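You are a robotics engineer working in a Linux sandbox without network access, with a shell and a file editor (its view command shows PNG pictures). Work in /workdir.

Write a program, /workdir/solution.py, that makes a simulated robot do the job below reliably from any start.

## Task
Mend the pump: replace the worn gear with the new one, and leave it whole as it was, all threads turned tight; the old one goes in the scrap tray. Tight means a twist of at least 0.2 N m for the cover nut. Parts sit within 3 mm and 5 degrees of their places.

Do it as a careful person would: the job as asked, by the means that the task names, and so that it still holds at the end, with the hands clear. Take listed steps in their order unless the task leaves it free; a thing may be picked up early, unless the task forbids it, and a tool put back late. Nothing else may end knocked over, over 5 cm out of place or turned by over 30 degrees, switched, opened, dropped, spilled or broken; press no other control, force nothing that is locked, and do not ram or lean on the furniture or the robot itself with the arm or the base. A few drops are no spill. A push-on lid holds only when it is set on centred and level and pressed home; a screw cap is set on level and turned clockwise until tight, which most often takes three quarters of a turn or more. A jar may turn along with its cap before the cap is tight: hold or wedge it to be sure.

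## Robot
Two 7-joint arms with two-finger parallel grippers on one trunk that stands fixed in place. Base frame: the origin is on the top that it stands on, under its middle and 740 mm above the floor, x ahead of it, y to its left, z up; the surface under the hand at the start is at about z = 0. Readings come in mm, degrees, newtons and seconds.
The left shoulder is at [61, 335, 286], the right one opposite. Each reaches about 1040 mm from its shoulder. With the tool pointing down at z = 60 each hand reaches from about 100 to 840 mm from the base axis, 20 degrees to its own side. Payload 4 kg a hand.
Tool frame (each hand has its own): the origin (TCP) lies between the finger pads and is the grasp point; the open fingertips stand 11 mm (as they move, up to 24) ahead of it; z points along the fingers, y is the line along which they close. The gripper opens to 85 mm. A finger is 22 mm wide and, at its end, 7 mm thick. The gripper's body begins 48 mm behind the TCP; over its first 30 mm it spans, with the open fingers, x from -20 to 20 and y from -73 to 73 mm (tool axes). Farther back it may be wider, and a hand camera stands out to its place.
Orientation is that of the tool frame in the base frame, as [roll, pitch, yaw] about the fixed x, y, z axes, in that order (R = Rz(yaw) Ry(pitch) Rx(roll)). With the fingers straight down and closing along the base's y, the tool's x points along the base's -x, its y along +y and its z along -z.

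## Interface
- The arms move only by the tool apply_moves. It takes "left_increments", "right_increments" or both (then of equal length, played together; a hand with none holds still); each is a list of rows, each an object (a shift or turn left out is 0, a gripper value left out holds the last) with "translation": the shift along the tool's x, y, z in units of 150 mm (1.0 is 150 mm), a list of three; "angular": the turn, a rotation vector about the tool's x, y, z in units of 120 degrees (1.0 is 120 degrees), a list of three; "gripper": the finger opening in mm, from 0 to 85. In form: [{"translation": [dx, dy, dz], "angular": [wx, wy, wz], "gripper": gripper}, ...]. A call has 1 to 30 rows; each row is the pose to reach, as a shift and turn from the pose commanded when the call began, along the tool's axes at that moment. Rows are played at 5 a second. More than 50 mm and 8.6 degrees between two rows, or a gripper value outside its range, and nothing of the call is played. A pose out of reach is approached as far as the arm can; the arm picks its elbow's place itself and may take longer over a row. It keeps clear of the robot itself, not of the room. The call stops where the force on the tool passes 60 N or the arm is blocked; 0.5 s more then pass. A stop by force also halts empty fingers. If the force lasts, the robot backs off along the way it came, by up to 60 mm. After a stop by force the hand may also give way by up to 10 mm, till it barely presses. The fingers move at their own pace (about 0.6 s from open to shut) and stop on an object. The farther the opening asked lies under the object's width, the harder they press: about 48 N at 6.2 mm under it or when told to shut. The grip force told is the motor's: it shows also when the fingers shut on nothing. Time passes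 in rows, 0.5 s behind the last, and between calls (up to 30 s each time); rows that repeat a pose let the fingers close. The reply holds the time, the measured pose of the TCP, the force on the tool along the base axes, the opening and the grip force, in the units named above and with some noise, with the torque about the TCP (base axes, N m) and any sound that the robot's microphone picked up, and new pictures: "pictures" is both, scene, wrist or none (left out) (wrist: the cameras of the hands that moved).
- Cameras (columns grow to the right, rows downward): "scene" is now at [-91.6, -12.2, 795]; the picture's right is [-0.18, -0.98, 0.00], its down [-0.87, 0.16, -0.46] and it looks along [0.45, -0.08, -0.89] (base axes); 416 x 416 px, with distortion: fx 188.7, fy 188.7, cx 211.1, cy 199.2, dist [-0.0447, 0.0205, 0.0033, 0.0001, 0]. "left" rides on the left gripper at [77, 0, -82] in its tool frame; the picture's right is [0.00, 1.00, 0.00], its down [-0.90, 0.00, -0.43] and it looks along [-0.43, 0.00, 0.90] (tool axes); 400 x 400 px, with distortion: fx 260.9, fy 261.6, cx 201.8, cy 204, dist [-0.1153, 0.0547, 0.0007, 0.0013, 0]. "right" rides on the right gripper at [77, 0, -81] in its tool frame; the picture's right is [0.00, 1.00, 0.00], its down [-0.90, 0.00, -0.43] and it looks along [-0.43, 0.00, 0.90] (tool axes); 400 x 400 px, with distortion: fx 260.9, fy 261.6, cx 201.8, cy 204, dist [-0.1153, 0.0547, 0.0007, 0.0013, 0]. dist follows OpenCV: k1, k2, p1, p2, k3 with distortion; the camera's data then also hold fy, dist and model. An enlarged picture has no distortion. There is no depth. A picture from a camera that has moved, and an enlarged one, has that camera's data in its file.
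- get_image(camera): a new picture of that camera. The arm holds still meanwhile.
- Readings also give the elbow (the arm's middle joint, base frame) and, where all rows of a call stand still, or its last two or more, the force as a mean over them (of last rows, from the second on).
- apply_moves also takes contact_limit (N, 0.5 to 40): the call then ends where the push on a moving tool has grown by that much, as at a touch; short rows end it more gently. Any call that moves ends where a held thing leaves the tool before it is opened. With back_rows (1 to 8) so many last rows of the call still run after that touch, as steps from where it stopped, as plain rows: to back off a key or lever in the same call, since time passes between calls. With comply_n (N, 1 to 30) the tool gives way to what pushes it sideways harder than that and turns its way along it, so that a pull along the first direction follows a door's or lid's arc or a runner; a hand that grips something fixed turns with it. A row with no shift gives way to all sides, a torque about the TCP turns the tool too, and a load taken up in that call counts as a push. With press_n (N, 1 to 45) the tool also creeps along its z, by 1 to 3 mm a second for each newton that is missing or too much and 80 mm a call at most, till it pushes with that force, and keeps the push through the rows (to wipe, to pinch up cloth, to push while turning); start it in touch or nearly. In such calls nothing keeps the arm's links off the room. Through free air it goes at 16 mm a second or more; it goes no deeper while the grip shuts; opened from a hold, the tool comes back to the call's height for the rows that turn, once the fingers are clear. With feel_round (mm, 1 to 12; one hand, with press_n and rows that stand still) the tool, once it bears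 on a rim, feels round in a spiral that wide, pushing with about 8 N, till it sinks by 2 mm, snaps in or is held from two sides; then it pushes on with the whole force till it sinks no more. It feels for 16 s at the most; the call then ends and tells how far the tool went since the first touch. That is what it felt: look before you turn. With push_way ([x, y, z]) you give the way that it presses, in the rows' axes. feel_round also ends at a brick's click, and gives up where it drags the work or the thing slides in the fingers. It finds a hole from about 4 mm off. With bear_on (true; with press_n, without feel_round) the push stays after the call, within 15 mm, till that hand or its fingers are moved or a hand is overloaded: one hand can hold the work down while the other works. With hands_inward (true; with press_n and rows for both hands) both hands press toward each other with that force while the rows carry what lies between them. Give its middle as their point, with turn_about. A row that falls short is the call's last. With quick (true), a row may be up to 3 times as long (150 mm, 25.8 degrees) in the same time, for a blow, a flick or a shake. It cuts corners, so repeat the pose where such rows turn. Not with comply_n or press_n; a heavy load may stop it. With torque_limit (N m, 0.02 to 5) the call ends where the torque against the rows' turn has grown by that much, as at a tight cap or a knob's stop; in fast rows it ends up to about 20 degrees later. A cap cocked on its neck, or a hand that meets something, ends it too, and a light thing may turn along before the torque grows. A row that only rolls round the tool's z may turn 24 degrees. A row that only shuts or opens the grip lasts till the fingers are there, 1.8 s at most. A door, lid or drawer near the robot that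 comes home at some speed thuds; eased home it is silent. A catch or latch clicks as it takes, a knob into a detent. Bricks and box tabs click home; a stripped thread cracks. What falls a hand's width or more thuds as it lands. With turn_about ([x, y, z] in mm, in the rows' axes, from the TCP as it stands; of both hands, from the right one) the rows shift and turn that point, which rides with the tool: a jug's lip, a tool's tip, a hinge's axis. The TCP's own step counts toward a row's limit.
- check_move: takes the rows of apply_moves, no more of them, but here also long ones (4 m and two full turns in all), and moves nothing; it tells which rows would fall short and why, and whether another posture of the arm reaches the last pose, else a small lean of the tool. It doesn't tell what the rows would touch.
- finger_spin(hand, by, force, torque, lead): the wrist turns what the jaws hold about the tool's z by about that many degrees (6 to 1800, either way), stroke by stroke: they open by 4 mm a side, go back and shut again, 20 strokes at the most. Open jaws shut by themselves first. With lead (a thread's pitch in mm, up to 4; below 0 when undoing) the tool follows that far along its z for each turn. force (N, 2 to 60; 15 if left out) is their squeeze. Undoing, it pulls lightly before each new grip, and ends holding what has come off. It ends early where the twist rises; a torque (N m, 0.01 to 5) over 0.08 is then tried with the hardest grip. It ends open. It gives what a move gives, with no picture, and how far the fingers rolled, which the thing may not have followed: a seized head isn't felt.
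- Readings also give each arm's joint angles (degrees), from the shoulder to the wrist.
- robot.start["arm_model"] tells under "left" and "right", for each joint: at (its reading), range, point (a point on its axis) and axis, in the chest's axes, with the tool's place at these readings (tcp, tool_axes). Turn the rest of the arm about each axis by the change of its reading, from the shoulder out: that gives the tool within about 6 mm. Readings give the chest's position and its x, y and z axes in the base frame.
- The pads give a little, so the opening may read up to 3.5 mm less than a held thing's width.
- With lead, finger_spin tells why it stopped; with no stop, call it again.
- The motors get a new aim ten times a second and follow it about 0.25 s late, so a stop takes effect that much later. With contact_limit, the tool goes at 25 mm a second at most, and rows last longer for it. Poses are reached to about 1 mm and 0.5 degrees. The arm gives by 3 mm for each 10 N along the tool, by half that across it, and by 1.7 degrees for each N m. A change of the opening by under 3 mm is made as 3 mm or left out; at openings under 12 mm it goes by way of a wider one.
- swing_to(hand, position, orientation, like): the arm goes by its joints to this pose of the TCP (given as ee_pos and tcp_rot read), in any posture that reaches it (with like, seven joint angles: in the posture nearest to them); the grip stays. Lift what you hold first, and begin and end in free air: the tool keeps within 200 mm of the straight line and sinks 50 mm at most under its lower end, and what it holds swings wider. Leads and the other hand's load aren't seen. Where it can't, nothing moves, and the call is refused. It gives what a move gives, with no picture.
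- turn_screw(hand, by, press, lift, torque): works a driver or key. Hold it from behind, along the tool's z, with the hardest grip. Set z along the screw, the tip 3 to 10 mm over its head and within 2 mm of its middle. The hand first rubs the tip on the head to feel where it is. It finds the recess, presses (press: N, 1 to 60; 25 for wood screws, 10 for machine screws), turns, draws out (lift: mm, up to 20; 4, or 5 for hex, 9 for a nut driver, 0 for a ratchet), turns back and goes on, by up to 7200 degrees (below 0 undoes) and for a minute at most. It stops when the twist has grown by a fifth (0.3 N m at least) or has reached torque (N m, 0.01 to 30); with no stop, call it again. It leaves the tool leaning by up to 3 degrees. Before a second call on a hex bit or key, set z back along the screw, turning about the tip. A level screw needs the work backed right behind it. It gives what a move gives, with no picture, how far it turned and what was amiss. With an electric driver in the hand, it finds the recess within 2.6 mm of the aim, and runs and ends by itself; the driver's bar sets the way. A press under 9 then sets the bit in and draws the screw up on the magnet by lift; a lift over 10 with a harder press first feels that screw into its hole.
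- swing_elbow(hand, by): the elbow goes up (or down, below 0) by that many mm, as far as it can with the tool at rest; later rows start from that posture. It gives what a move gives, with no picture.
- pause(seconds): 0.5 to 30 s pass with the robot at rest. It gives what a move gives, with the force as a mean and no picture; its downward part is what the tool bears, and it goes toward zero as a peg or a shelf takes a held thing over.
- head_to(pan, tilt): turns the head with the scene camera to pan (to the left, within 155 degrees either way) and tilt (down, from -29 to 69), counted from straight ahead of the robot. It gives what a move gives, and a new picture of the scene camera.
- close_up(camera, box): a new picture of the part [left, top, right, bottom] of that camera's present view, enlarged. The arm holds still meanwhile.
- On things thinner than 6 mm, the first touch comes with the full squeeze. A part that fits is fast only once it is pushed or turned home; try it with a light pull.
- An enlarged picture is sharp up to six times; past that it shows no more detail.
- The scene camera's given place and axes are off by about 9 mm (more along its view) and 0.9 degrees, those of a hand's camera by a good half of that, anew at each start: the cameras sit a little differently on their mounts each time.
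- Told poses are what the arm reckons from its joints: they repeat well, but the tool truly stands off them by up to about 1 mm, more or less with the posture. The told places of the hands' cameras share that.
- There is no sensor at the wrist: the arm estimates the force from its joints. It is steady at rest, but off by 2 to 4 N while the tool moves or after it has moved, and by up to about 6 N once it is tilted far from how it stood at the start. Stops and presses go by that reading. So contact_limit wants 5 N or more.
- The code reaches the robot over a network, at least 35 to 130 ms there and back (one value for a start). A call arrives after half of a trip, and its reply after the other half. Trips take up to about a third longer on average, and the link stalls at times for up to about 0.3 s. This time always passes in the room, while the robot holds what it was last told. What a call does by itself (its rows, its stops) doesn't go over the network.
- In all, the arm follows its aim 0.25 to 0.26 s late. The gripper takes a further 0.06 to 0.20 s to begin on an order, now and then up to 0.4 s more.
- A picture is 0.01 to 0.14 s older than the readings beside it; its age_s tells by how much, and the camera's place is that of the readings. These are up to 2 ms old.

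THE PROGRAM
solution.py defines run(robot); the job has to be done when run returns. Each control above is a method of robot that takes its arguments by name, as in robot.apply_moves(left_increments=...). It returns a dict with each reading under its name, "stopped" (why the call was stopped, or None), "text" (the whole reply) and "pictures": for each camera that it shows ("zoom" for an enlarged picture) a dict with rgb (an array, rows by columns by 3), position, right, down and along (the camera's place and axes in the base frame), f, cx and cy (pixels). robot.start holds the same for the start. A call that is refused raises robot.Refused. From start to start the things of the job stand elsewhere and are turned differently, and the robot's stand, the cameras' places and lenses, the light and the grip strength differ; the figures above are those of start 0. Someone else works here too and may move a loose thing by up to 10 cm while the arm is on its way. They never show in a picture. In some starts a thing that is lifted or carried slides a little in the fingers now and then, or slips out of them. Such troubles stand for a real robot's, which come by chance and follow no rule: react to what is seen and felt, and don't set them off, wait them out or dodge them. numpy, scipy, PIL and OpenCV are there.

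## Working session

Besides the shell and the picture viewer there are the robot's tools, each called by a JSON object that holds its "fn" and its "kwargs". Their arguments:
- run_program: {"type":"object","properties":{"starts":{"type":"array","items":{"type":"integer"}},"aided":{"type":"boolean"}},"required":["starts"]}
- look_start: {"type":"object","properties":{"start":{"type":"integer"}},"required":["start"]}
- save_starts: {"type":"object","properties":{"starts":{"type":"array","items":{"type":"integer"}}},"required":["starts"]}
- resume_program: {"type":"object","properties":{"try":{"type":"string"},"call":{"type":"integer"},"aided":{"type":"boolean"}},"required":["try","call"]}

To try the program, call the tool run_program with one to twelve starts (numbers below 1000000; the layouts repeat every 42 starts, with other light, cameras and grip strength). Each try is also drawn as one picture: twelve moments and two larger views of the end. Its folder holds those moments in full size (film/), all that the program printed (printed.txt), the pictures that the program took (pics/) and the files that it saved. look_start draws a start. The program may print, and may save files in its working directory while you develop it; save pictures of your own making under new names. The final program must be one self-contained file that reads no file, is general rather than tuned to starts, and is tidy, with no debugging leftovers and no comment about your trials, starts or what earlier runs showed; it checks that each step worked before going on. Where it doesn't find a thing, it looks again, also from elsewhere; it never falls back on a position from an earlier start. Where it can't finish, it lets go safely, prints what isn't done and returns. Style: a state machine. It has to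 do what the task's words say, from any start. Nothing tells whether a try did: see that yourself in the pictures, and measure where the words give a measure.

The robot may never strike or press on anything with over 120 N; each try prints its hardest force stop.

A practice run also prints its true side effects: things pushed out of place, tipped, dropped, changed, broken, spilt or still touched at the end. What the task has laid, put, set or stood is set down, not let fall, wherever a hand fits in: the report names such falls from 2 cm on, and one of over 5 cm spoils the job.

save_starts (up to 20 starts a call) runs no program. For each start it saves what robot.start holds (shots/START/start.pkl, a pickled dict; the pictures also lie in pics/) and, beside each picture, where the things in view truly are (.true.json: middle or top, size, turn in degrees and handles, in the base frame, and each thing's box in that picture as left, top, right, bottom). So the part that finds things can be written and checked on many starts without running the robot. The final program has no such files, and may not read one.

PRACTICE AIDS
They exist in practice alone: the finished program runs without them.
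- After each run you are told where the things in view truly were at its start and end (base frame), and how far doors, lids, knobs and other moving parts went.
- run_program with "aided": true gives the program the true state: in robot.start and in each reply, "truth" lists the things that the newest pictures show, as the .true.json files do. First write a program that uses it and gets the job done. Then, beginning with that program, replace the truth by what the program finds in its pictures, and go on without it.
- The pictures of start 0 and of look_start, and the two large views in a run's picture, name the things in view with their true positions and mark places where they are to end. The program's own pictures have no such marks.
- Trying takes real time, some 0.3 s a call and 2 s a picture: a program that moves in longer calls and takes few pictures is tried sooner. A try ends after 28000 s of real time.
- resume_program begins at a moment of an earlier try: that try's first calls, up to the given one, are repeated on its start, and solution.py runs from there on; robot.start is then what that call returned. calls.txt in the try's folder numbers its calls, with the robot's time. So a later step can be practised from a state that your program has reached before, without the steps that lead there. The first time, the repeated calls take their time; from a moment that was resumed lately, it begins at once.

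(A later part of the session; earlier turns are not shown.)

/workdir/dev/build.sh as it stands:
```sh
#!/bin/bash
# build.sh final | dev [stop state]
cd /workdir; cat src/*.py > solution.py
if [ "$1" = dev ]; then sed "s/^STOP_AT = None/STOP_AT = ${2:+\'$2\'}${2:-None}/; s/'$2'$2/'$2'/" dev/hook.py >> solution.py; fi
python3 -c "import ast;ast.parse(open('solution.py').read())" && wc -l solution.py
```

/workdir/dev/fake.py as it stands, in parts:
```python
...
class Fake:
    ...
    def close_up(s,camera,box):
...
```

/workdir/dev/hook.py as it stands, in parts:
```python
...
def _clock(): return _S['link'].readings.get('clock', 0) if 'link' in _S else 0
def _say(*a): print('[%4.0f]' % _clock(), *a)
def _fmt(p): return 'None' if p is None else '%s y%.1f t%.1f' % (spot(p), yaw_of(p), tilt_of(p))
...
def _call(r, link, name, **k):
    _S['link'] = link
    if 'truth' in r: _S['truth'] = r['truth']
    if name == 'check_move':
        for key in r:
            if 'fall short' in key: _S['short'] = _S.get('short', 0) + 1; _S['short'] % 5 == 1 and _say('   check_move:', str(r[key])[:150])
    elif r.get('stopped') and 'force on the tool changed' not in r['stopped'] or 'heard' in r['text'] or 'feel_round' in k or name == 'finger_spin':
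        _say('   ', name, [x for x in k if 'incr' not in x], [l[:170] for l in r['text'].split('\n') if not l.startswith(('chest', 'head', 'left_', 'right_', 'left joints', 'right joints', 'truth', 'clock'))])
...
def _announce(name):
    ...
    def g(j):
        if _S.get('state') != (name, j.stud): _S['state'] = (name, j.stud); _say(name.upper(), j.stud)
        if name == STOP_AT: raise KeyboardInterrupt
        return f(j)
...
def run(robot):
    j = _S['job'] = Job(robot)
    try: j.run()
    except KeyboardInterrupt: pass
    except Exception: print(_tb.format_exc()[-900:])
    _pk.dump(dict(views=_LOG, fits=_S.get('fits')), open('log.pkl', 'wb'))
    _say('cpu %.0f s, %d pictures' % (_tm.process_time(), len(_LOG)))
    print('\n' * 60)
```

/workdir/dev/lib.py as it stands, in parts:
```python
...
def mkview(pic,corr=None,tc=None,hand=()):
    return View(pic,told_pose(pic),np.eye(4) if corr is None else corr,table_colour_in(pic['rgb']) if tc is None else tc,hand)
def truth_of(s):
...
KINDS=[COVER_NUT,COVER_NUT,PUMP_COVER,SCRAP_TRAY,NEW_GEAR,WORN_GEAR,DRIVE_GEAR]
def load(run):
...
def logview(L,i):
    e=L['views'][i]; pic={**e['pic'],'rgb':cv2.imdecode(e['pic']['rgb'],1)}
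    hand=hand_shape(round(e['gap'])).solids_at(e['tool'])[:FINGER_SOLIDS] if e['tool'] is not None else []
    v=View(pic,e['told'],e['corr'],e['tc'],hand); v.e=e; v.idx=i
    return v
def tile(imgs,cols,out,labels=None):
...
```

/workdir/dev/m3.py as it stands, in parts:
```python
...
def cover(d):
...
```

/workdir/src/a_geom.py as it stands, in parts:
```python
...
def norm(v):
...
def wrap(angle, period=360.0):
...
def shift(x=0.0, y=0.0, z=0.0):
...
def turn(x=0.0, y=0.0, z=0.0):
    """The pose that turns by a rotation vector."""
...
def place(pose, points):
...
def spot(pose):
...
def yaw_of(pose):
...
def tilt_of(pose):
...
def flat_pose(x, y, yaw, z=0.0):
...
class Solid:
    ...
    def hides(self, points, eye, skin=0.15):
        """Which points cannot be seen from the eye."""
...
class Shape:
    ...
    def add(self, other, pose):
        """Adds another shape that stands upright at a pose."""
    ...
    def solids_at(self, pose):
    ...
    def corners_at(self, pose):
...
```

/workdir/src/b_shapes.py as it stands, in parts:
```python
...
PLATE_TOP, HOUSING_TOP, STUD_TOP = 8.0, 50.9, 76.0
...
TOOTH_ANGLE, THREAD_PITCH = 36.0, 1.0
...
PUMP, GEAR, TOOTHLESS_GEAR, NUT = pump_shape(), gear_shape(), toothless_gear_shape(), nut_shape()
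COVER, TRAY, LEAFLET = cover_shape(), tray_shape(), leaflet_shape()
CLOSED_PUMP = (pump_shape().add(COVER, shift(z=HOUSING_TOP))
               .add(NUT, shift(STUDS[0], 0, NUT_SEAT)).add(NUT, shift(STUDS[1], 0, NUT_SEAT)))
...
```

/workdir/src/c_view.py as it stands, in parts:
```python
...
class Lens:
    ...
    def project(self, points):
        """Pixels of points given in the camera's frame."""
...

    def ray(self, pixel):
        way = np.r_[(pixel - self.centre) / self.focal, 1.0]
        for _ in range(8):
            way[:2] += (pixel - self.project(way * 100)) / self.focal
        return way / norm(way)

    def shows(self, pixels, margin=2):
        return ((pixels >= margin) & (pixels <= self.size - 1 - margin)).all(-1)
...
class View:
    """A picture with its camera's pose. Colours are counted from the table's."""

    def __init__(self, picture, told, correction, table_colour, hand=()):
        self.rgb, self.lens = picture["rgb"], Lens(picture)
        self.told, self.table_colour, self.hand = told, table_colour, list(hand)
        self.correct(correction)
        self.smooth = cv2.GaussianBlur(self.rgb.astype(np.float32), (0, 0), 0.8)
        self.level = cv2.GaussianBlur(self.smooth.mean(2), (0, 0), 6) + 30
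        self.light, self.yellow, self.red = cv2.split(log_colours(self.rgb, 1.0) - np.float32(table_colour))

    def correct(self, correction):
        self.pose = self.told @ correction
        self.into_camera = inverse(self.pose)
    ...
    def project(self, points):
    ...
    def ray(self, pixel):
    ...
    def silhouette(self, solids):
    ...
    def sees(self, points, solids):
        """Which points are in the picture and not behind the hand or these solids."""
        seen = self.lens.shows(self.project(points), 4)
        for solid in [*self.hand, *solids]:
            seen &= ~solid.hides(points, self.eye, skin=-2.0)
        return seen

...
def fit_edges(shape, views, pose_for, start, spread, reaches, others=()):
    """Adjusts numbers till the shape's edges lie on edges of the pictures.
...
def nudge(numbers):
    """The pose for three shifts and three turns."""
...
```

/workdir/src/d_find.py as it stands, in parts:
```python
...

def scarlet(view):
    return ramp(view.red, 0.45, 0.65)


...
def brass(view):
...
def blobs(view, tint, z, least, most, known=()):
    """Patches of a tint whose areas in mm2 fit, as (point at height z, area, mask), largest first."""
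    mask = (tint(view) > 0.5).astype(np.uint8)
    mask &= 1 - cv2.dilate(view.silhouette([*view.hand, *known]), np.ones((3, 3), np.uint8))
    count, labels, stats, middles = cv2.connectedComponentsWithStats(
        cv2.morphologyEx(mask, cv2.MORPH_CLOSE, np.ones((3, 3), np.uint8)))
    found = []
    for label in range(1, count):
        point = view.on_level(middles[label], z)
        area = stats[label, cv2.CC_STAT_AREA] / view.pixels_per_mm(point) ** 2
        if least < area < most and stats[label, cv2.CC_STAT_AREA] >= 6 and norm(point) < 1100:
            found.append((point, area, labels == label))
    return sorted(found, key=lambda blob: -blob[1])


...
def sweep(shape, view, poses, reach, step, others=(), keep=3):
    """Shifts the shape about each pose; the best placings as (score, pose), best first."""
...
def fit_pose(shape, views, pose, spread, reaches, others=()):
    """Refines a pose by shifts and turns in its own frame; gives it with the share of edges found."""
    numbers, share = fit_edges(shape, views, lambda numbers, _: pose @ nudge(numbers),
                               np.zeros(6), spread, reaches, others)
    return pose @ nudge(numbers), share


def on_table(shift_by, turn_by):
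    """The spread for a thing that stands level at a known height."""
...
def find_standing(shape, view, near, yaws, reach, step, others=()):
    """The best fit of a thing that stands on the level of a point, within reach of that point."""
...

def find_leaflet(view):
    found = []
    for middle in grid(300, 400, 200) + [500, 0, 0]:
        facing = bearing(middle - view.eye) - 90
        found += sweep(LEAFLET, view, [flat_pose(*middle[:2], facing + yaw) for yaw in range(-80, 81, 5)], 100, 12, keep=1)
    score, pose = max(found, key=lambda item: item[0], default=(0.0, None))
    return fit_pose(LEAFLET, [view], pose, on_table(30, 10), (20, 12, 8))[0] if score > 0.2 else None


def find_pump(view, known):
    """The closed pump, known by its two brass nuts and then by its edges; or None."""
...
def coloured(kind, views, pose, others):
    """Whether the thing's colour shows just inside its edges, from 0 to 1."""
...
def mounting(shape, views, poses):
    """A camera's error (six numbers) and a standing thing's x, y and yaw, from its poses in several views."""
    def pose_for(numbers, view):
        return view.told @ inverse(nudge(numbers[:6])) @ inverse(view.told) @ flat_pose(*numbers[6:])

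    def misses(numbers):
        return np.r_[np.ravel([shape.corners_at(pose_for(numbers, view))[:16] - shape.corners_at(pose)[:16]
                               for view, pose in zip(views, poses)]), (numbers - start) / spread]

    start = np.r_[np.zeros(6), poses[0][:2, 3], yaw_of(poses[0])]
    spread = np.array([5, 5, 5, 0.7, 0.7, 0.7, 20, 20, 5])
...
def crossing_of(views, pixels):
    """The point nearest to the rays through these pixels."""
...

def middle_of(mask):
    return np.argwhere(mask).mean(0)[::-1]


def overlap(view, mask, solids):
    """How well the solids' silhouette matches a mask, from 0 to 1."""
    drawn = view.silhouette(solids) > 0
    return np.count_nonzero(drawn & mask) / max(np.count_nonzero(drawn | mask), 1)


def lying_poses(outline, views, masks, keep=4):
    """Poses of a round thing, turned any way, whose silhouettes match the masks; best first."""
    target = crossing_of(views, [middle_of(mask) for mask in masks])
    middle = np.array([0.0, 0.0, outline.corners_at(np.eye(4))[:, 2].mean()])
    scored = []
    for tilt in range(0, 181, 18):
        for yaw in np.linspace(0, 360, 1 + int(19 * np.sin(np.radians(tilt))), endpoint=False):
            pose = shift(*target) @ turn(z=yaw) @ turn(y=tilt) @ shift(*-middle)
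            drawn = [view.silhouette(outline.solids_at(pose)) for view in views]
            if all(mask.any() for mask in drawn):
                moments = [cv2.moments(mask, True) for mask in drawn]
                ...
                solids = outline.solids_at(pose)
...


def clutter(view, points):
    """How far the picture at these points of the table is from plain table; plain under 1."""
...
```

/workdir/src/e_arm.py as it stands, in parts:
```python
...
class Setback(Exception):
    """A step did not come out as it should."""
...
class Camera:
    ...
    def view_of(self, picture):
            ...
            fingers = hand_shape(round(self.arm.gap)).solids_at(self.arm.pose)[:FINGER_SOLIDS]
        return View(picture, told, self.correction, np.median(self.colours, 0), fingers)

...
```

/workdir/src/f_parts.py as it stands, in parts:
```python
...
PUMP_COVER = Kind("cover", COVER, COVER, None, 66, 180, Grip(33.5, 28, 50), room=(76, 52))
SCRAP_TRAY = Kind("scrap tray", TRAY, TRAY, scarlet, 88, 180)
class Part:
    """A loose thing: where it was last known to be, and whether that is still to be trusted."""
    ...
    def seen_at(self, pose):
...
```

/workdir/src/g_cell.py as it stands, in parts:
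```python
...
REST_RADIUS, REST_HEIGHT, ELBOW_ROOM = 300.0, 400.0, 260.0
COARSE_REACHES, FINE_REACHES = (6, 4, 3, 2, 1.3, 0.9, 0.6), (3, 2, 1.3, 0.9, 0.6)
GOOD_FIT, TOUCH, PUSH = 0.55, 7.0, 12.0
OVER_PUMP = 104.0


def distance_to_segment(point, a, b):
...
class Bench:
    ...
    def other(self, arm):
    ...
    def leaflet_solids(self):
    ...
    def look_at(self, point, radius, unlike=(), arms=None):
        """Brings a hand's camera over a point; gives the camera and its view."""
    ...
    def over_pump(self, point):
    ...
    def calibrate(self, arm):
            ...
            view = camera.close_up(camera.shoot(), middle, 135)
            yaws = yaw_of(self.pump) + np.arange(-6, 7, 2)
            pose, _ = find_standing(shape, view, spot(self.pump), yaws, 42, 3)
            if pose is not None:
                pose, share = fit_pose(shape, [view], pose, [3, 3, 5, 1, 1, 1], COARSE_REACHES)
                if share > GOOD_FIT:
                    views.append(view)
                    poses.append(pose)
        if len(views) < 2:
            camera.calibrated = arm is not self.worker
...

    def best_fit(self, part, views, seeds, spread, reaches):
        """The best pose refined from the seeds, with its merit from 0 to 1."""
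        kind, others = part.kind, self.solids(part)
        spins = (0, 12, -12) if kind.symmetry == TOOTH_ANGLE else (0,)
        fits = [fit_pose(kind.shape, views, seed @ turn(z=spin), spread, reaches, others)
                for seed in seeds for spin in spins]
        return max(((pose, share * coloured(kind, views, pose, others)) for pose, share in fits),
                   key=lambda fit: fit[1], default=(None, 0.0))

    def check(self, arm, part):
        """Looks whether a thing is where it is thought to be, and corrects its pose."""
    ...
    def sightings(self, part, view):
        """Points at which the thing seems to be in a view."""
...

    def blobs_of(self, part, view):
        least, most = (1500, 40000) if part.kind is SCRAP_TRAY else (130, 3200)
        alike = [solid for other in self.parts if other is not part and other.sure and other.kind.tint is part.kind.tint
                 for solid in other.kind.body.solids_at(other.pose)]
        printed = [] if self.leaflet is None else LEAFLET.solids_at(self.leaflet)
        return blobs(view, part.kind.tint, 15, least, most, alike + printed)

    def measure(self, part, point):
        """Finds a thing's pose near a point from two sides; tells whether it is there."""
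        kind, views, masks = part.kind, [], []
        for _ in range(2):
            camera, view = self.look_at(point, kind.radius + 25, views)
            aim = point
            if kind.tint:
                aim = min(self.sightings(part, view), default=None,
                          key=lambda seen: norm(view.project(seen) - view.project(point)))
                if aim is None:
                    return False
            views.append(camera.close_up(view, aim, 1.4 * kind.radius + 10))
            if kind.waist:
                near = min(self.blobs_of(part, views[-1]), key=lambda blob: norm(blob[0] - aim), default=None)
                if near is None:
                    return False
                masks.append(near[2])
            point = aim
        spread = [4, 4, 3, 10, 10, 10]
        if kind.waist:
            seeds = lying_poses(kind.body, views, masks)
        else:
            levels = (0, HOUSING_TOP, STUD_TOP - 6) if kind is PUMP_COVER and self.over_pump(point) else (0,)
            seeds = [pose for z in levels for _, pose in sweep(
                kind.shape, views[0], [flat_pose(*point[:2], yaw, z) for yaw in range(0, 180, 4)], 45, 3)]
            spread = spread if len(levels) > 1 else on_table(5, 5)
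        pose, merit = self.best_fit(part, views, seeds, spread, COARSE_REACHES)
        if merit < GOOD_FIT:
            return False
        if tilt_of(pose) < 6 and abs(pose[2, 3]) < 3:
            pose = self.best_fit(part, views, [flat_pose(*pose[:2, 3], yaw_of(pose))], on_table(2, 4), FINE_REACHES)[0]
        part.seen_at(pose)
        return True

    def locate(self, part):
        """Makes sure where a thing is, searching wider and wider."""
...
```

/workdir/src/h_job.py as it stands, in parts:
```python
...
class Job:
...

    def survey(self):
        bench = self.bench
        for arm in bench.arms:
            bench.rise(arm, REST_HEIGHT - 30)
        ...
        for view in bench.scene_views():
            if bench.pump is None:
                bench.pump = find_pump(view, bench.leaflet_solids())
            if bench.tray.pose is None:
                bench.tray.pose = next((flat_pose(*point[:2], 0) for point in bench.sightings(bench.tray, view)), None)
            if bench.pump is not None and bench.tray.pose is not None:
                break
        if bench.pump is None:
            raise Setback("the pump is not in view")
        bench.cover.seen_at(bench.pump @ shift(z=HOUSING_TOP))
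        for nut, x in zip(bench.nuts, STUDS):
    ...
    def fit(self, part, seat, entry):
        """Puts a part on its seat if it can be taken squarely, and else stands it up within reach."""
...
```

View /tmp/a.png

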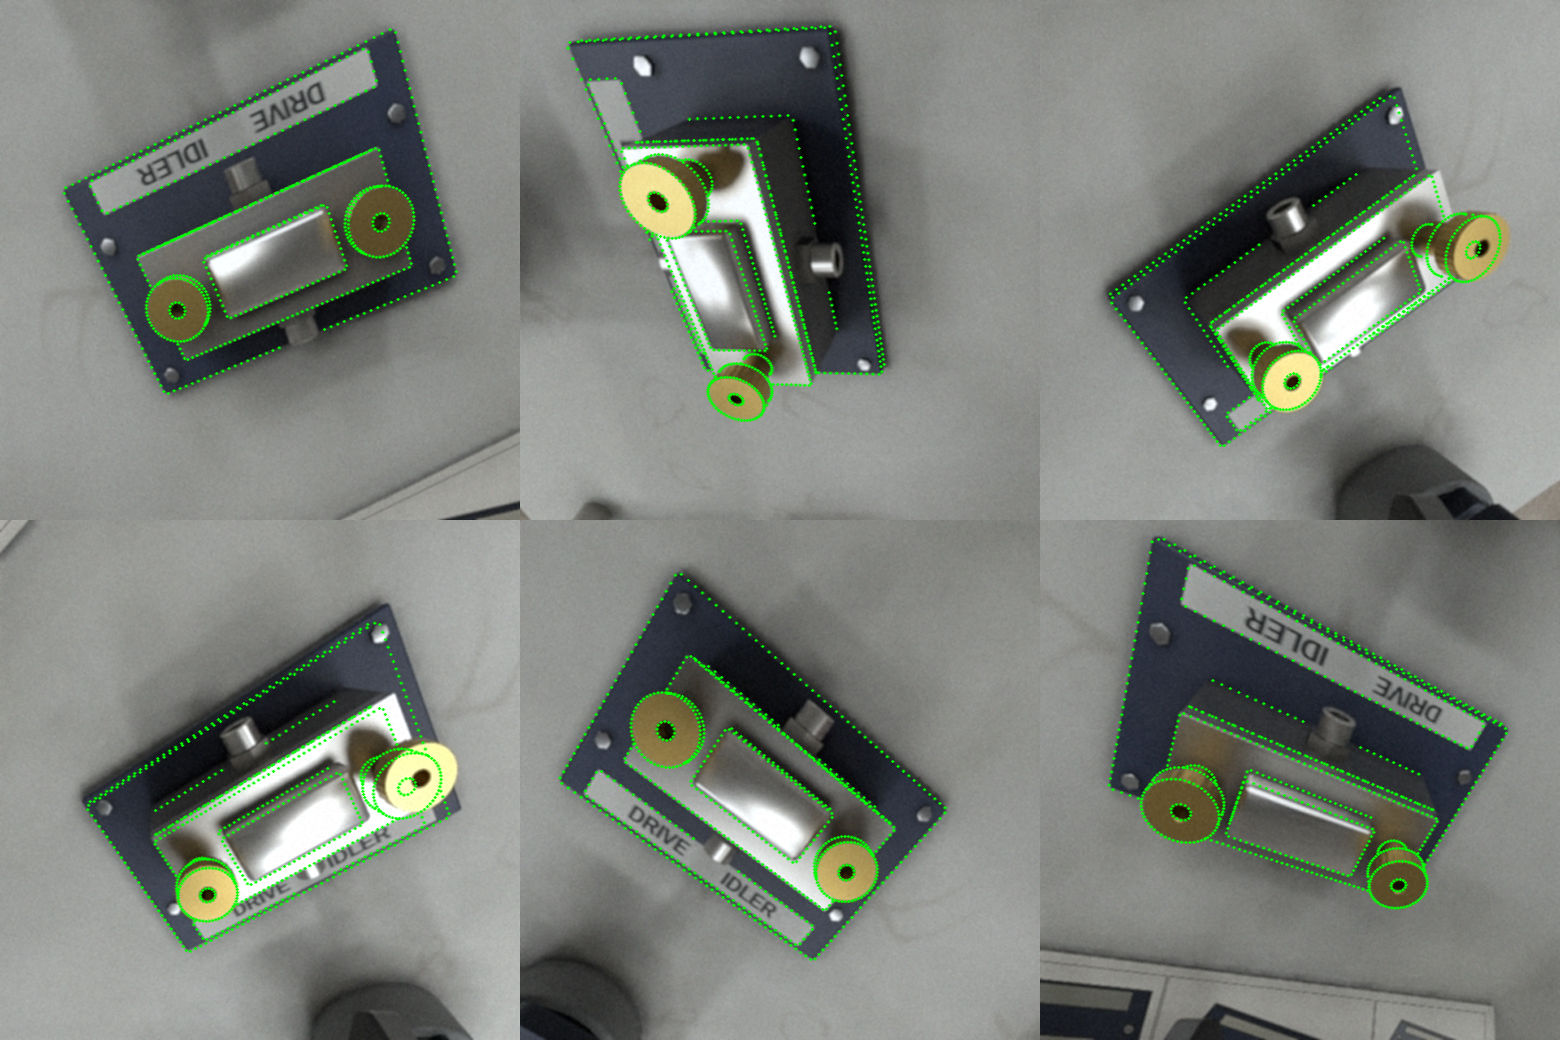

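```bash
cd /workdir && cat > dev/t7.py <<'EOF'
exec(open('/workdir/dev/lib.py').read())
imgs=[];labs=[]
for s,t0,t1 in (('10',47,58.6),('22',77,89.6),('1',34,39.6),('29',75,91.6),('22',161,172.6)):
    L=load('016_start'+s)
    for i,e in enumerate(L['views']):
        if t0<e['clock']<t1 and e['cam']!='scene':
            v=logview(L,i); imgs.append(v.rgb[...,::-1]); labs.append(f'{s} {i}')
            imgs.append(cv2.cvtColor((brass(v)*255).astype(np.uint8),cv2.COLOR_GRAY2BGR)); labs.append(str(v.table_colour.round(2)))
imgs=[cv2.resize(i,None,fx=.7,fy=.7) for i in imgs]
tile(imgs,6,'/tmp/a.png',labs)
EOF
python3 dev/t7.py
```

```text
(no output)
```

View /tmp/a.png

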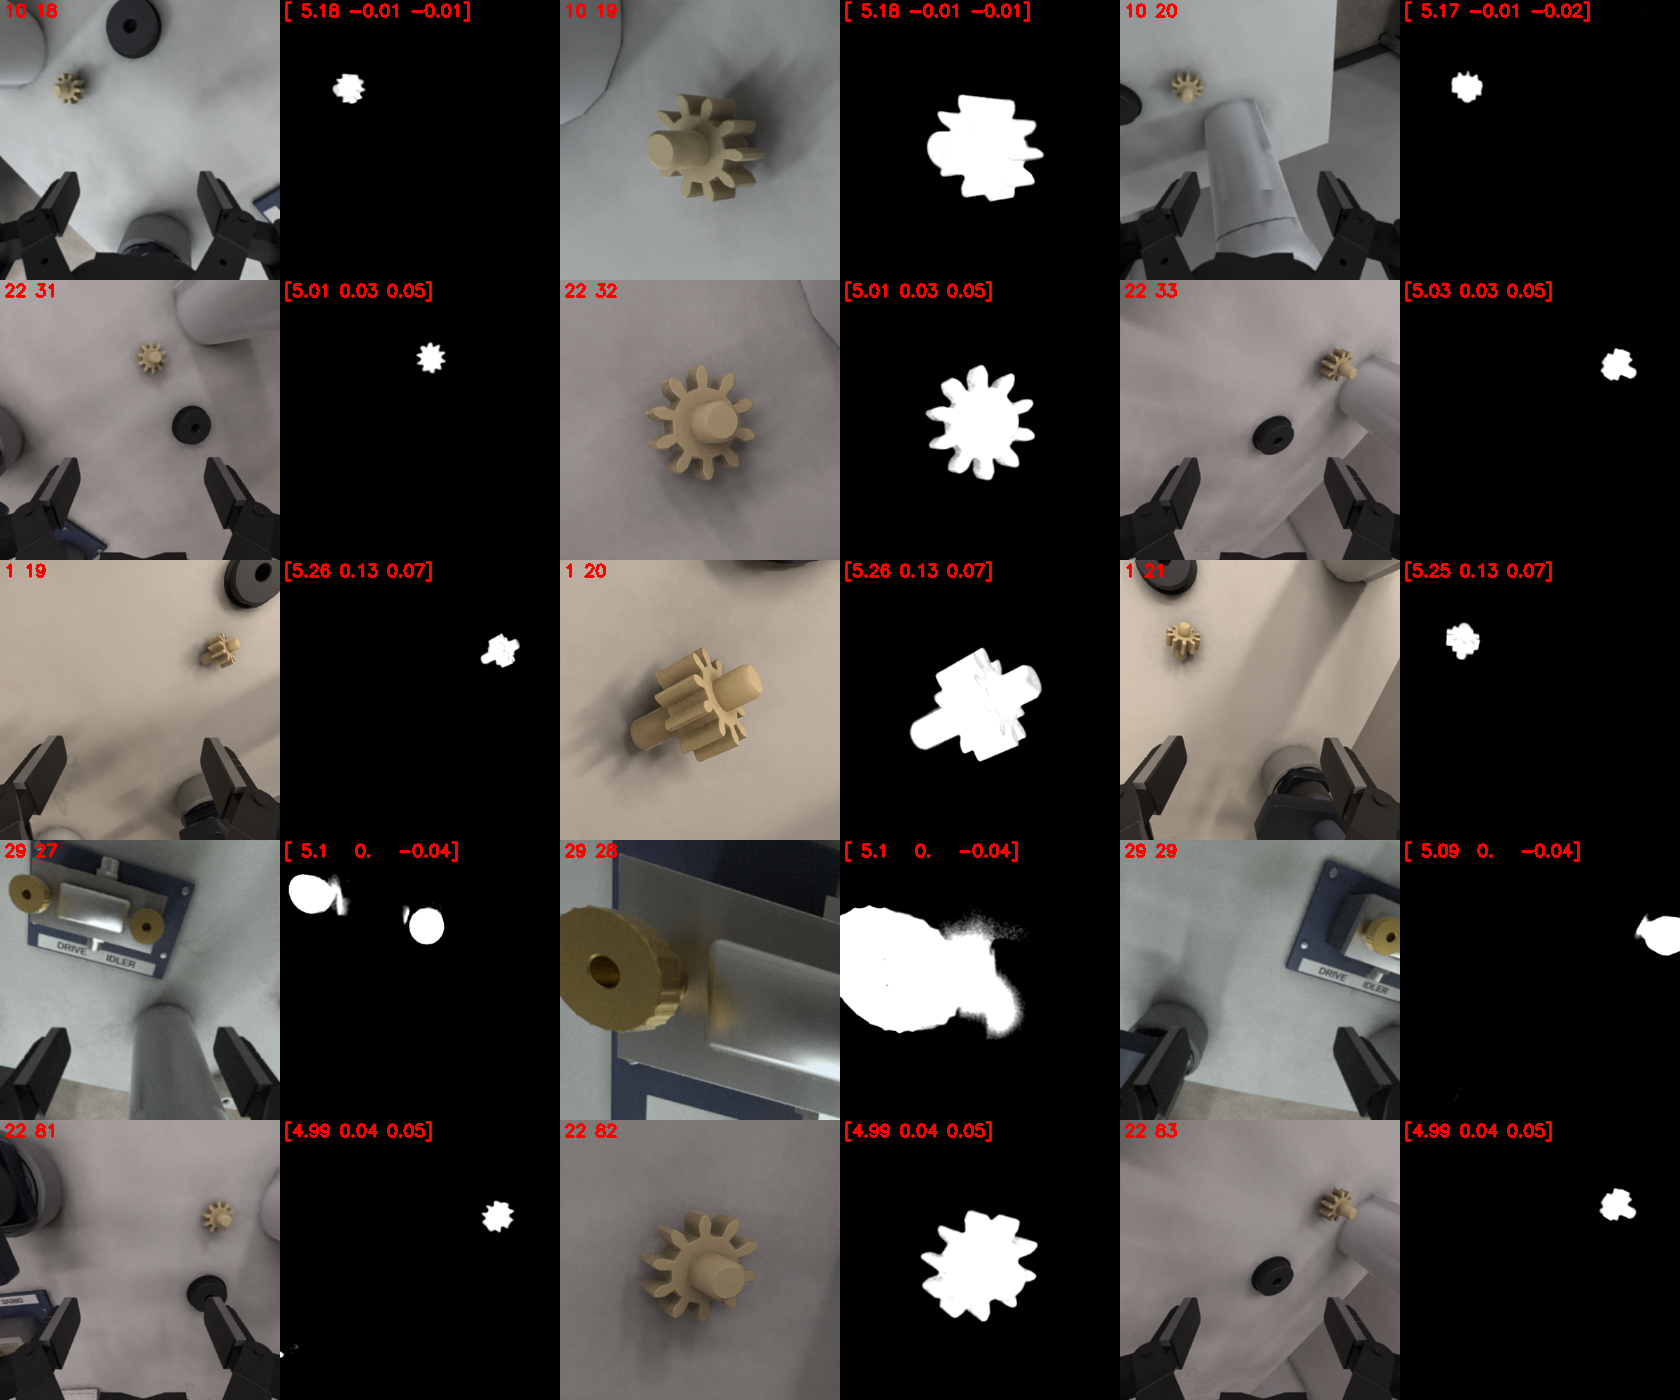

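```bash
cd /workdir && python3 - <<'EOF'
import re
def sub(f,a,b,n=1):
    s=open(f).read(); assert s.count(a)>=1,(f,a); open(f,'w').write(s.replace(a,b) if n==0 else s.replace(a,b,n))
c='src/c_view.py'
sub(c,'''    def ray(self, pixel):
        way = np.r_[(pixel - self.centre) / self.focal, 1.0]
        for _ in range(8):
            way[:2] += (pixel - self.project(way * 100)) / self.focal
        return way / norm(way)
''','''    def ray(self, pixels):
        ways = np.ones((*pixels.shape[:-1], 3))
        ways[..., :2] = (pixels - self.centre) / self.focal
        for _ in range(8):
            ways[..., :2] += (pixels - self.project(ways * 100)) / self.focal
        return ways / np.linalg.norm(ways, axis=-1, keepdims=True)
''')
sub(c,'''    def ray(self, pixel):
        return self.pose[:3, :3] @ self.lens.ray(np.asarray(pixel, float))

    def on_level(self, pixel, z):
        way = self.ray(pixel)
        return self.eye + way * (z - self.eye[2]) / min(way[2], -1e-3)
''','''    def ray(self, pixels):
        return self.lens.ray(np.asarray(pixels, float)) @ self.pose[:3, :3].T

    def on_level(self, pixels, z):
        ways = self.ray(pixels)
        return self.eye + ways * (z - self.eye[2]) / np.minimum(ways[..., 2:], -1e-3)
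''')
sub(c,'''        seen = self.lens.shows(self.project(points), 4)
        for solid in [*self.hand, *solids]:
            seen &= ~solid.hides(points, self.eye, skin=-2.0)
''','''        seen = self.lens.shows(self.project(points), 4)
        for solid in [*self.hand, *solids]:
            seen &= ~solid.hides(points, self.eye, skin=-self.doubt)
''')
sub(c,'''    """A picture with its camera's pose. Colours are counted from the table's."""

    def __init__(self, picture, told, correction, table_colour, hand=()):
        self.rgb, self.lens = picture["rgb"], Lens(picture)
''','''    """A picture with its camera's pose, which may be off by the doubt. Colours count from the table's."""

    def __init__(self, picture, told, correction, doubt, table_colour, hand=()):
        self.rgb, self.lens, self.doubt = picture["rgb"], Lens(picture), doubt
''')
d='src/d_find.py'
sub(d,'''    mask &= 1 - cv2.dilate(view.silhouette([*view.hand, *known]), np.ones((3, 3), np.uint8))
''','''    pixels = np.argwhere(mask)[:, ::-1]
    mask[pixels[:, 1], pixels[:, 0]] = view.sees(view.on_level(pixels, 0), known)
''')
sub(d,'''    numbers, share = fit_edges(shape, views, lambda numbers, _: pose @ nudge(numbers),
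                               np.zeros(6), spread, reaches, others)
    return pose @ nudge(numbers), share
''','''    def pose_for(numbers, view):
        sway = numbers[6:] if view is views[0] else -numbers[6:]
        return shift(*sway) @ pose @ nudge(numbers)

    spread = [*spread, *SWAY] if len(views) > 1 else spread
    numbers, share = fit_edges(shape, views, pose_for, np.zeros(len(spread)), spread, reaches, others)
    return pose @ nudge(numbers), share
''')
sub(d,'''def scarlet(view):''','''COARSE_REACHES, FINE_REACHES = (6, 4, 3, 2, 1.3, 0.9, 0.6), (3, 2, 1.3, 0.9, 0.6)
SWAY = (0.6, 0.6, 0.3)                  # how far two views of one thing may disagree


def scarlet(view):''')
sub('src/g_cell.py','''COARSE_REACHES, FINE_REACHES = (6, 4, 3, 2, 1.3, 0.9, 0.6), (3, 2, 1.3, 0.9, 0.6)
''','')
s=open(d).read()
a=s.index('def lying_poses'); b=s.index('def clutter')
s=s[:a]+'''def lying_poses(kind, views, masks):
    """Poses of a round thing whose silhouettes match the masks: one for each way to rest, and some more."""
    masks = [cv2.morphologyEx(mask.astype(np.uint8), cv2.MORPH_CLOSE, cv2.getStructuringElement(
        cv2.MORPH_ELLIPSE, (31, 31))) for mask in masks]
    target = crossing_of(views, [middle_of(mask) for mask in masks])
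    middle = kind.body.corners_at(np.eye(4)).mean(0)

    def best_for(tilt):
        scored = []
        for yaw in np.linspace(0, 360, 1 + int(29 * np.sin(np.radians(tilt))), endpoint=False):
            pose = shift(*target) @ turn(z=yaw) @ turn(y=tilt) @ shift(*-middle)
            drawn = [view.silhouette(kind.body.solids_at(pose)) for view in views]
            if all(mask.any() for mask in drawn):
                pose = shift(*(target - crossing_of(views, map(middle_of, drawn)))) @ pose
                solids = kind.body.solids_at(pose)
                scored.append((sum(overlap(*pair, solids) for pair in zip(views, masks)), pose))
        return max(scored, key=lambda item: item[0], default=(0.0, shift(*target)))

    leaning = sorted(map(best_for, range(10, 180, 15)), key=lambda item: -item[0])
    return [pose for _, pose in [*map(best_for, (*kind.rests, 180)), *leaning[:3]]]


'''+s[b:]
s=s.replace('''def middle_of(mask):
    return np.argwhere(mask).mean(0)[::-1]
''','''def middle_of(mask):
    moments = cv2.moments(mask, True)
    return np.array([moments["m10"], moments["m01"]]) / moments["m00"]
''').replace("    drawn = view.silhouette(solids) > 0\n","    drawn = view.silhouette(solids)\n")
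s=s.replace('''def find_leaflet(view):''','''def find_afloat(shape, view, pose):
    """The pose at which a standing thing seems to be to a camera whose place is not yet known."""
    along = (view.eye - spot(pose)) / norm(view.eye - spot(pose))
    poses = [shift(*(along * closer)) @ pose @ turn(z=yaw) for closer in range(-30, 31, 10) for yaw in (-4, 0, 4)]
    fits = [fit_pose(shape, [view], seed, [8, 8, 15, 1.5, 1.5, 3], (6, *COARSE_REACHES))
            for _, seed in sweep(shape, view, poses, 45, 3, keep=4)]
    return max(fits, key=lambda fit: fit[1], default=(None, 0.0))


def find_leaflet(view):''')
open(d,'w').write(s)
g='src/g_cell.py'
sub(g,'''            yaws = yaw_of(self.pump) + np.arange(-6, 7, 2)
            pose, _ = find_standing(shape, view, spot(self.pump), yaws, 42, 3)
            if pose is not None:
                pose, share = fit_pose(shape, [view], pose, [3, 3, 5, 1, 1, 1], COARSE_REACHES)
                if share > GOOD_FIT:
                    views.append(view)
                    poses.append(pose)
''','''            pose, share = find_afloat(shape, view, self.pump)
            if share > GOOD_FIT + 0.15:
                views.append(view)
                poses.append(pose)
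''')
sub(g,"lying_poses(kind.body, views, masks)","lying_poses(kind, views, masks)")
e='src/e_arm.py'
sub(e,"        return View(picture, told, self.correction, np.median(self.colours, 0), fingers)","        return View(picture, told, self.correction, 3.0 if self.arm else 25.0, np.median(self.colours, 0), fingers)")
sub('dev/lib.py',"v=View(pic,e['told'],e['corr'],e['tc'],hand)","v=View(pic,e['told'],e['corr'],25.0 if e['cam']=='scene' else 3.0,e['tc'],hand)")
sub('dev/lib.py',"if corr is None else corr,table","if corr is None else corr,3.0,table")
EOF
cat > dev/sub.py <<'EOF'
def sub(f,a,b):
    f=f if '/' in f else __import__('glob').glob(f'/workdir/src/{f}_*.py')[0]
    s=open(f).read(); assert s.count(a)==1,(f,s.count(a),a); open(f,'w').write(s.replace(a,b))
def cut(f,a,b,new):
    f=f if '/' in f else __import__('glob').glob(f'/workdir/src/{f}_*.py')[0]
    s=open(f).read(); assert s.count(a)==1,(f,s.count(a),a); i=s.index(a); j=s.index(b,i+1) if b else len(s); open(f,'w').write(s[:i]+new+s[j:])
EOF
cat > dev/t6.py <<'EOF'
exec(open('/workdir/dev/lib.py').read())
import time
for s in sys.argv[1:]:
    L=load('016_start'+s); T=[t for t in L['views'][0]['truth'] if t['name']=='pump cover'][0] if L['views'][0]['truth'] else None
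    ids=[i for i,e in enumerate(L['views']) if e['cam']!='scene' and np.allclose(e['corr'],np.eye(4)) and e['pic']['f']>280]
    if s=='29': ids=ids[:3]
    for k in range(0,len(ids),3):
        vs=[logview(L,i) for i in ids[k:k+3]]; t=time.time()
        r=[find_afloat(CLOSED_PUMP,v,v.e['pump']) for v in vs]; t=time.time()-t
        n=mounting(CLOSED_PUMP,vs,[p for p,_ in r])
        # with focal scale
        print(s,['%.2f'%x for _,x in r],n[:6],n[6:8]-T['centre'][:2],'%.2f'%(n[8]-T['yaw']),'%.1fs'%t, [int(yaw_of(v.e['tool'])) for v in vs])
EOF
python3 dev/t6.py 26 39 0 10 13 29 1 5 22 41
```

```text
26 ['0.93', '0.87', '0.80'] [-0.92 -3.39 16.14 -0.14  0.12  0.24] [ 0.63 -0.78] 0.25 2.3s [158, 88, -31]
26 ['0.90', '0.91', '0.87'] [-0.13 -3.65 15.97 -0.13 -0.08  0.55] [ 0.37 -0.53] -0.13 2.1s [-31, 38, -152]
26 ['0.92', '0.90', '0.89'] [-0.33 -3.79 16.27 -0.18  0.08  0.12] [ 0.51 -0.33] 0.36 2.0s [158, 88, -31]
26 ['0.90', '0.93', '0.91'] [ 0.17 -3.65 16.02 -0.11 -0.07  0.28] [ 0.98 -0.32] 0.15 2.3s [-32, 37, 158]
39 ['0.94', '0.82', '0.91'] [ 1.44  1.41 -7.64 -0.29 -0.82  0.83] [-1.91  0.24] -0.68 2.0s [-65, 4, 124]
0 ['0.94', '0.89', '0.90'] [ 5.18 -1.28  2.16  0.57 -0.35 -0.13] [-0.55  0.43] -0.05 2.1s [166, 97, -23]
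10 ['0.92', '0.90', '0.93'] [  4.43   2.26 -12.6    0.2   -0.59   0.38] [-0.34 -0.7 ] -0.10 2.1s [-166, -97, 23]
13 ['0.94', '0.98', '0.87'] [-3.61 -0.67 10.01  0.11 -0.08 -0.51] [ 0.15 -0.71] -0.03 2.2s [-31, 37, 159]
29 ['0.90', '0.82', '0.92'] [ 1.32 -2.42 12.91  0.29 -0.31  0.56] [0.19 0.1 ] -0.47 2.2s [-170, -75, 19]
1 ['0.93', '0.95', '0.91'] [ 4.18  2.09  3.88  0.08 -0.07 -0.87] [-0.02 -0.45] 0.25 2.1s [122, 27, -68]
5 ['0.92', '0.94', '0.87'] [ 0.71 -2.55  6.25  0.25 -0.38  0.24] [ 0.5  -0.37] -0.24 2.2s [120, 25, -69]
22 ['0.94', '0.93', '0.95'] [-1.05 -0.46 -4.27 -0.05  0.34 -0.36] [-0.22 -0.43] 0.41 2.1s [-167, -98, 22]
41 ['0.94', '0.92', '0.95'] [ 2.38  1.51  5.92  0.06 -0.55 -0.03] [-0.12 -0.14] -0.09 2.1s [163, 94, -27]
```

```bash
cd /workdir && python3 - <<'EOF'
exec(open('dev/sub.py').read())
cut('g','    def measure(self, part, point):','    def locate(self','''    def measure(self, part, point):
        """Finds a thing's pose near a point from two sides; tells whether it is there."""
        kind, views = part.kind, []
        for _ in range(2):
            camera, view = self.look_at(point, kind.radius + 25, views)
            if kind.tint:
                point = min(self.sightings(part, view), default=None,
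                            key=lambda seen: norm(view.project(seen) - view.project(point)))
                if point is None:
                    return False
            views.append(camera.close_up(view, point, 1.4 * kind.radius + 10))
        pose, merit = self.pose_in(part, views, point)
        if merit > GOOD_FIT:
            part.seen_at(pose)
        return merit > GOOD_FIT

    def pose_in(self, part, views, point):
        """The pose of a thing that may lie any way, from two views of it."""
        kind, spread = part.kind, [4, 4, 3, 6, 6, 10]
        if kind.waist:
            found = [self.blobs_of(part, view) for view in views]
            if not all(found):
                return None, 0.0
            seeds = lying_poses(kind, views, [min(some, key=lambda blob: norm(blob[0] - point))[2] for some in found])
        else:
            levels = (0, HOUSING_TOP, STUD_TOP - 6) if kind is PUMP_COVER and self.over_pump(point) else (0,)
            seeds = [pose for z in levels for _, pose in sweep(
                kind.shape, views[0], [flat_pose(*point[:2], yaw, z) for yaw in range(0, 180, 4)], 45, 3)]
            spread = spread if len(levels) > 1 else on_table(5, 5)
        pose, merit = self.best_fit(part, views, seeds, spread, COARSE_REACHES)
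        if merit > GOOD_FIT and tilt_of(pose) < 6 and abs(pose[2, 3]) < 3:
            return self.best_fit(part, views, [flat_pose(*pose[:2, 3], yaw_of(pose))], on_table(2, 4), FINE_REACHES)
        return pose, merit

''')
cut('g','    def best_fit(self','    def check(self','''    def best_fit(self, part, views, seeds, spread, reaches):
        """The best pose refined from the seeds, with its merit from 0 to 1."""
        kind, others = part.kind, self.solids(part)
        spins = (0, 12, -12) if kind.symmetry == TOOTH_ANGLE else (0,)
        fits = [fit_pose(kind.shape, views, seed @ turn(z=spin), spread, reaches, others)
                for seed in seeds for spin in spins]
        return max(((pose, share * coloured(kind, views, pose, others)) for pose, share in fits
                    if kind.body.corners_at(pose)[:, 2].min() > -3.5), key=lambda fit: fit[1], default=(None, 0.0))

''')
cut('g','    def blobs_of(self','    def measure(self','''    def blobs_of(self, part, view):
        least, most = (1500, 40000) if part.kind is SCRAP_TRAY else (130, 3200)
        known = [solid for other in self.parts if other is not part and other.sure and other.kind.tint is part.kind.tint
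                 for solid in other.kind.body.solids_at(other.pose)]
        if part.pose is None and self.pump is not None:
            known += PUMP.solids_at(self.pump) + COVER.solids_at(self.cover.pose)
        return blobs(view, part.kind.tint, 15, least, most, known + self.leaflet_solids())

''')
sub('h','''            if bench.pump is None:
                bench.pump = find_pump(view, bench.leaflet_solids())
            if bench.tray.pose is None:
                bench.tray.pose = next((flat_pose(*point[:2], 0) for point in bench.sightings(bench.tray, view)), None)
            if bench.pump is not None and bench.tray.pose is not None:
                break
        if bench.pump is None:
            raise Setback("the pump is not in view")
''','''            if pump is None:
                pump = find_pump(view, bench.leaflet_solids())
            if bench.tray.pose is None:
                bench.tray.pose = next((flat_pose(*point[:2], 0) for point in bench.sightings(bench.tray, view)), None)
            if pump is not None and bench.tray.pose is not None:
                break
        if pump is None:
            raise Setback("the pump is not in view")
        bench.pump = pump
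''')
sub('h','''    def survey(self):
        bench = self.bench
''','''    def survey(self):
        bench, pump = self.bench, None
''')
EOF
cat >> dev/lib.py <<'EOF'
def fakebench(e):
    b=Bench.__new__(Bench); b.pump=e['pump']; b.leaflet=e['leaflet']; b.posts=[]; b.arms=[]
    b.parts=[Part(k) for k in KINDS]
    for p,(pose,sure) in zip(b.parts,e['parts']): p.pose,p.sure=pose,sure
    b.nuts=b.parts[:2]; b.cover,b.tray,b.new_gear,b.worn_gear,b.drive_gear=b.parts[2:]
    return b
def terr(kind,pose,truth):
    T=[t for t in truth or [] if t['name']=={'cover':'pump cover'}.get(kind.name,kind.name) and 'centre' in t]
    if not T or pose is None: return 'no truth'
    c=place(pose,[0,0,{'cover':11,'cover nut':13.5,'scrap tray':15}.get(kind.name,21.5)]); t=min(T,key=lambda t:norm(c-t['centre']))
    return 'err %s dyaw %.1f tilt %.1f/%s'%(c-t['centre'],wrap(yaw_of(pose)-t['yaw'],kind.symmetry),tilt_of(pose),t.get('tilt'))
EOF
cat > dev/t8.py <<'EOF'
exec(open('/workdir/dev/lib.py').read())
import time
for s in sys.argv[1:]:
    L=load(s); seen=set()
    for f in L['fits']:
        if len(f[1])!=2 or tuple(f[1]) in seen: continue
        seen.add(tuple(f[1])); vs=[logview(L,i) for i in f[1]]; b=fakebench(vs[1].e); part=b.parts[f[0]]
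        pt=vs[1].on_level(vs[1].lens.size/2,15); t=time.time()
        log=[]; bf=b.best_fit
        def spy(part,views,seeds,*a):
            if len(seeds)>1:
                for sd in seeds:
                    p,m=bf(part,views,[sd],*a); log.append('%d>%s:%.2f'%(tilt_of(sd),'-' if p is None else int(tilt_of(p)),m))
            return bf(part,views,seeds,*a)
        b.best_fit=spy
        pose,m=b.pose_in(part,vs,pt)
        print(s,f[1],'%.2f'%m,terr(part.kind,pose,vs[1].e['truth']),'%.1fs'%(time.time()-t),*log)
EOF
python3 dev/t8.py 016_start{0,1,5,10,13} > /tmp/o1 & python3 dev/t8.py 016_start{22,26,29,39,41} > /tmp/o2; wait; cat /tmp/o1 /tmp/o2
```

```text
016_start0 [14, 16] 0.00 no truth 0.8s
016_start0 [18, 20] 0.90 err [-0.95 -0.72 -0.5 ] dyaw -0.3 tilt 0.0/0 10.7s 0>0:0.90 43>42:0.29 90>89:0.24 123>124:0.31 180>-:0.00 160>-:0.00 25>25:0.31 10>0:0.90
016_start1 [15, 17] 0.00 no truth 1.8s
016_start1 [31, 33] 0.00 no truth 2.2s
016_start1 [35, 37] 0.88 err [ 0.47 -0.44  2.8 ] dyaw -10.4 tilt 123.3/123 10.2s 0>1:0.21 43>46:0.33 90>94:0.27 123>123:0.87 180>-:0.00 130>123:0.87 115>123:0.88 85>90:0.27
016_start5 [15, 17] 0.00 no truth 0.6s
016_start5 [20, 22] 0.88 err [-0.93 -0.85 -0.5 ] dyaw -0.7 tilt 0.0/0 10.7s 0>0:0.89 43>42:0.31 90>89:0.29 122>122:0.25 180>-:0.00 145>145:0.28 10>0:0.88 175>-:0.00
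016_start10 [14, 16] 0.00 no truth 0.8s
016_start10 [23, 25] 0.79 err [ 0.15 -0.21 -0.5 ] dyaw -0.5 tilt 0.0/0 10.5s 0>0:0.79 43>41:0.27 90>88:0.27 123>120:0.27 180>-:0.00 55>56:0.24 115>115:0.31 130>130:0.27
016_start13 [14, 16] 0.00 no truth 0.2s
016_start13 [21, 23] 0.91 err [ 0.93 -0.53 -0.5 ] dyaw -0.2 tilt 0.0/0 10.6s 0>0:0.91 43>43:0.28 90>91:0.25 123>121:0.24 180>-:0.00 175>-:0.00 10>0:0.90 145>-:0.00
016_start22 [14, 16] 0.00 no truth 1.0s
016_start22 [18, 20] 0.87 err [-0.74 -0.71 -0.5 ] dyaw 0.0 tilt 0.0/0 10.0s 0>0:0.89 43>43:0.24 90>87:0.21 123>122:0.21 180>-:0.00 160>-:0.00 145>-:0.00 25>24:0.25
016_start22 [24, 26] 0.00 no truth 0.8s
016_start22 [58, 60] 0.00 no truth 0.4s
016_start22 [89, 91] 0.00 no truth 0.5s
016_start22 [105, 107] 0.00 no truth 0.6s
016_start22 [110, 112] 0.00 no truth 0.4s
016_start22 [125, 127] 0.00 no truth 0.4s
016_start22 [146, 148] 0.00 no truth 0.4s
016_start22 [150, 152] 0.89 err [ 0.34 -0.46 -0.5 ] dyaw 0.0 tilt 0.0/0 10.2s 0>0:0.89 43>39:0.24 90>92:0.29 123>124:0.32 180>-:0.00 10>0:0.89 160>-:0.00 130>129:0.29
016_start26 [32, 34] 0.00 no truth 0.4s
016_start29 [17, 25] 0.89 err [ 0.21 -0.14 -0.5 ] dyaw 0.2 tilt 0.0/0 10.3s 0>0:0.88 43>-:0.00 90>90:0.25 123>126:0.24 180>-:0.00 160>-:0.00 10>0:0.88 175>-:0.00
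016_start29 [31, 33] 0.00 no truth 0.6s
016_start29 [42, 44] 0.88 err [ 0.33 -0.45 -0.5 ] dyaw 0.0 tilt 0.0/0 10.4s 0>0:0.88 43>40:0.29 90>90:0.24 123>124:0.26 180>-:0.00 160>-:0.00 10>0:0.88 25>22:0.34
016_start39 [15, 17] 0.00 no truth 1.0s
016_start39 [23, 25] 0.00 no truth 1.0s
016_start39 [27, 29] 0.00 no truth 0.6s
016_start39 [31, 33] 0.84 err [-1.31  0.01 -0.5 ] dyaw -0.6 tilt 0.0/0 10.8s 0>0:0.86 43>42:0.31 90>89:0.29 123>121:0.33 180>-:0.00 10>0:0.86 25>22:0.39 145>143:0.36
016_start41 [17, 19] 0.00 no truth 0.3s
016_start41 [21, 23] 0.91 err [-0.18 -1.16  1.39] dyaw 9.0 tilt 123.2/123 9.8s 0>3:0.31 43>42:0.27 90>90:0.31 123>123:0.91 180>-:0.00 130>123:0.90 145>-:0.00 25>26:0.32
```

```bash
cd /workdir && python3 - <<'EOF'
exec(open('dev/sub.py').read())
h='/workdir/dev/hook.py'
sub(h,"def _say(*a): print('[%4.0f]' % _clock(), *a)","""_OUT = open('log.txt', 'w'); _print = print
def print(*a):
    _print('[%4.0f]' % _clock(), *a, file=_OUT, flush=True)
    if str(a[0]).startswith('Setback'):
        _S['setbacks'] = _S.get('setbacks', 0) + 1
        if _S['setbacks'] > MOST_SETBACKS: raise KeyboardInterrupt
    if str(a[0]).startswith(('The pump', 'Not done')): _print(str(a[0])[:60])
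_say = print; MOST_SETBACKS = 4""")
sub(h,"    print('\\n' * 60)\n","    _print(_S.get('state'), 'setbacks', _S.get('setbacks', 0))\n")
sub(h,"except Exception: print(_tb.format_exc()[-900:])","except Exception: print(_tb.format_exc()); _print('CRASH')")
sub(h,"    _S['link'] = link\n","    _S['link'] = link; _S['n'] = _S.get('n', 0) + 1\n")
sub(h,"_say(name.upper(), j.stud)","_say(name.upper(), j.stud, 'call', _S.get('n'))")
EOF
dev/build.sh dev
```

```text
2024 solution.py
```

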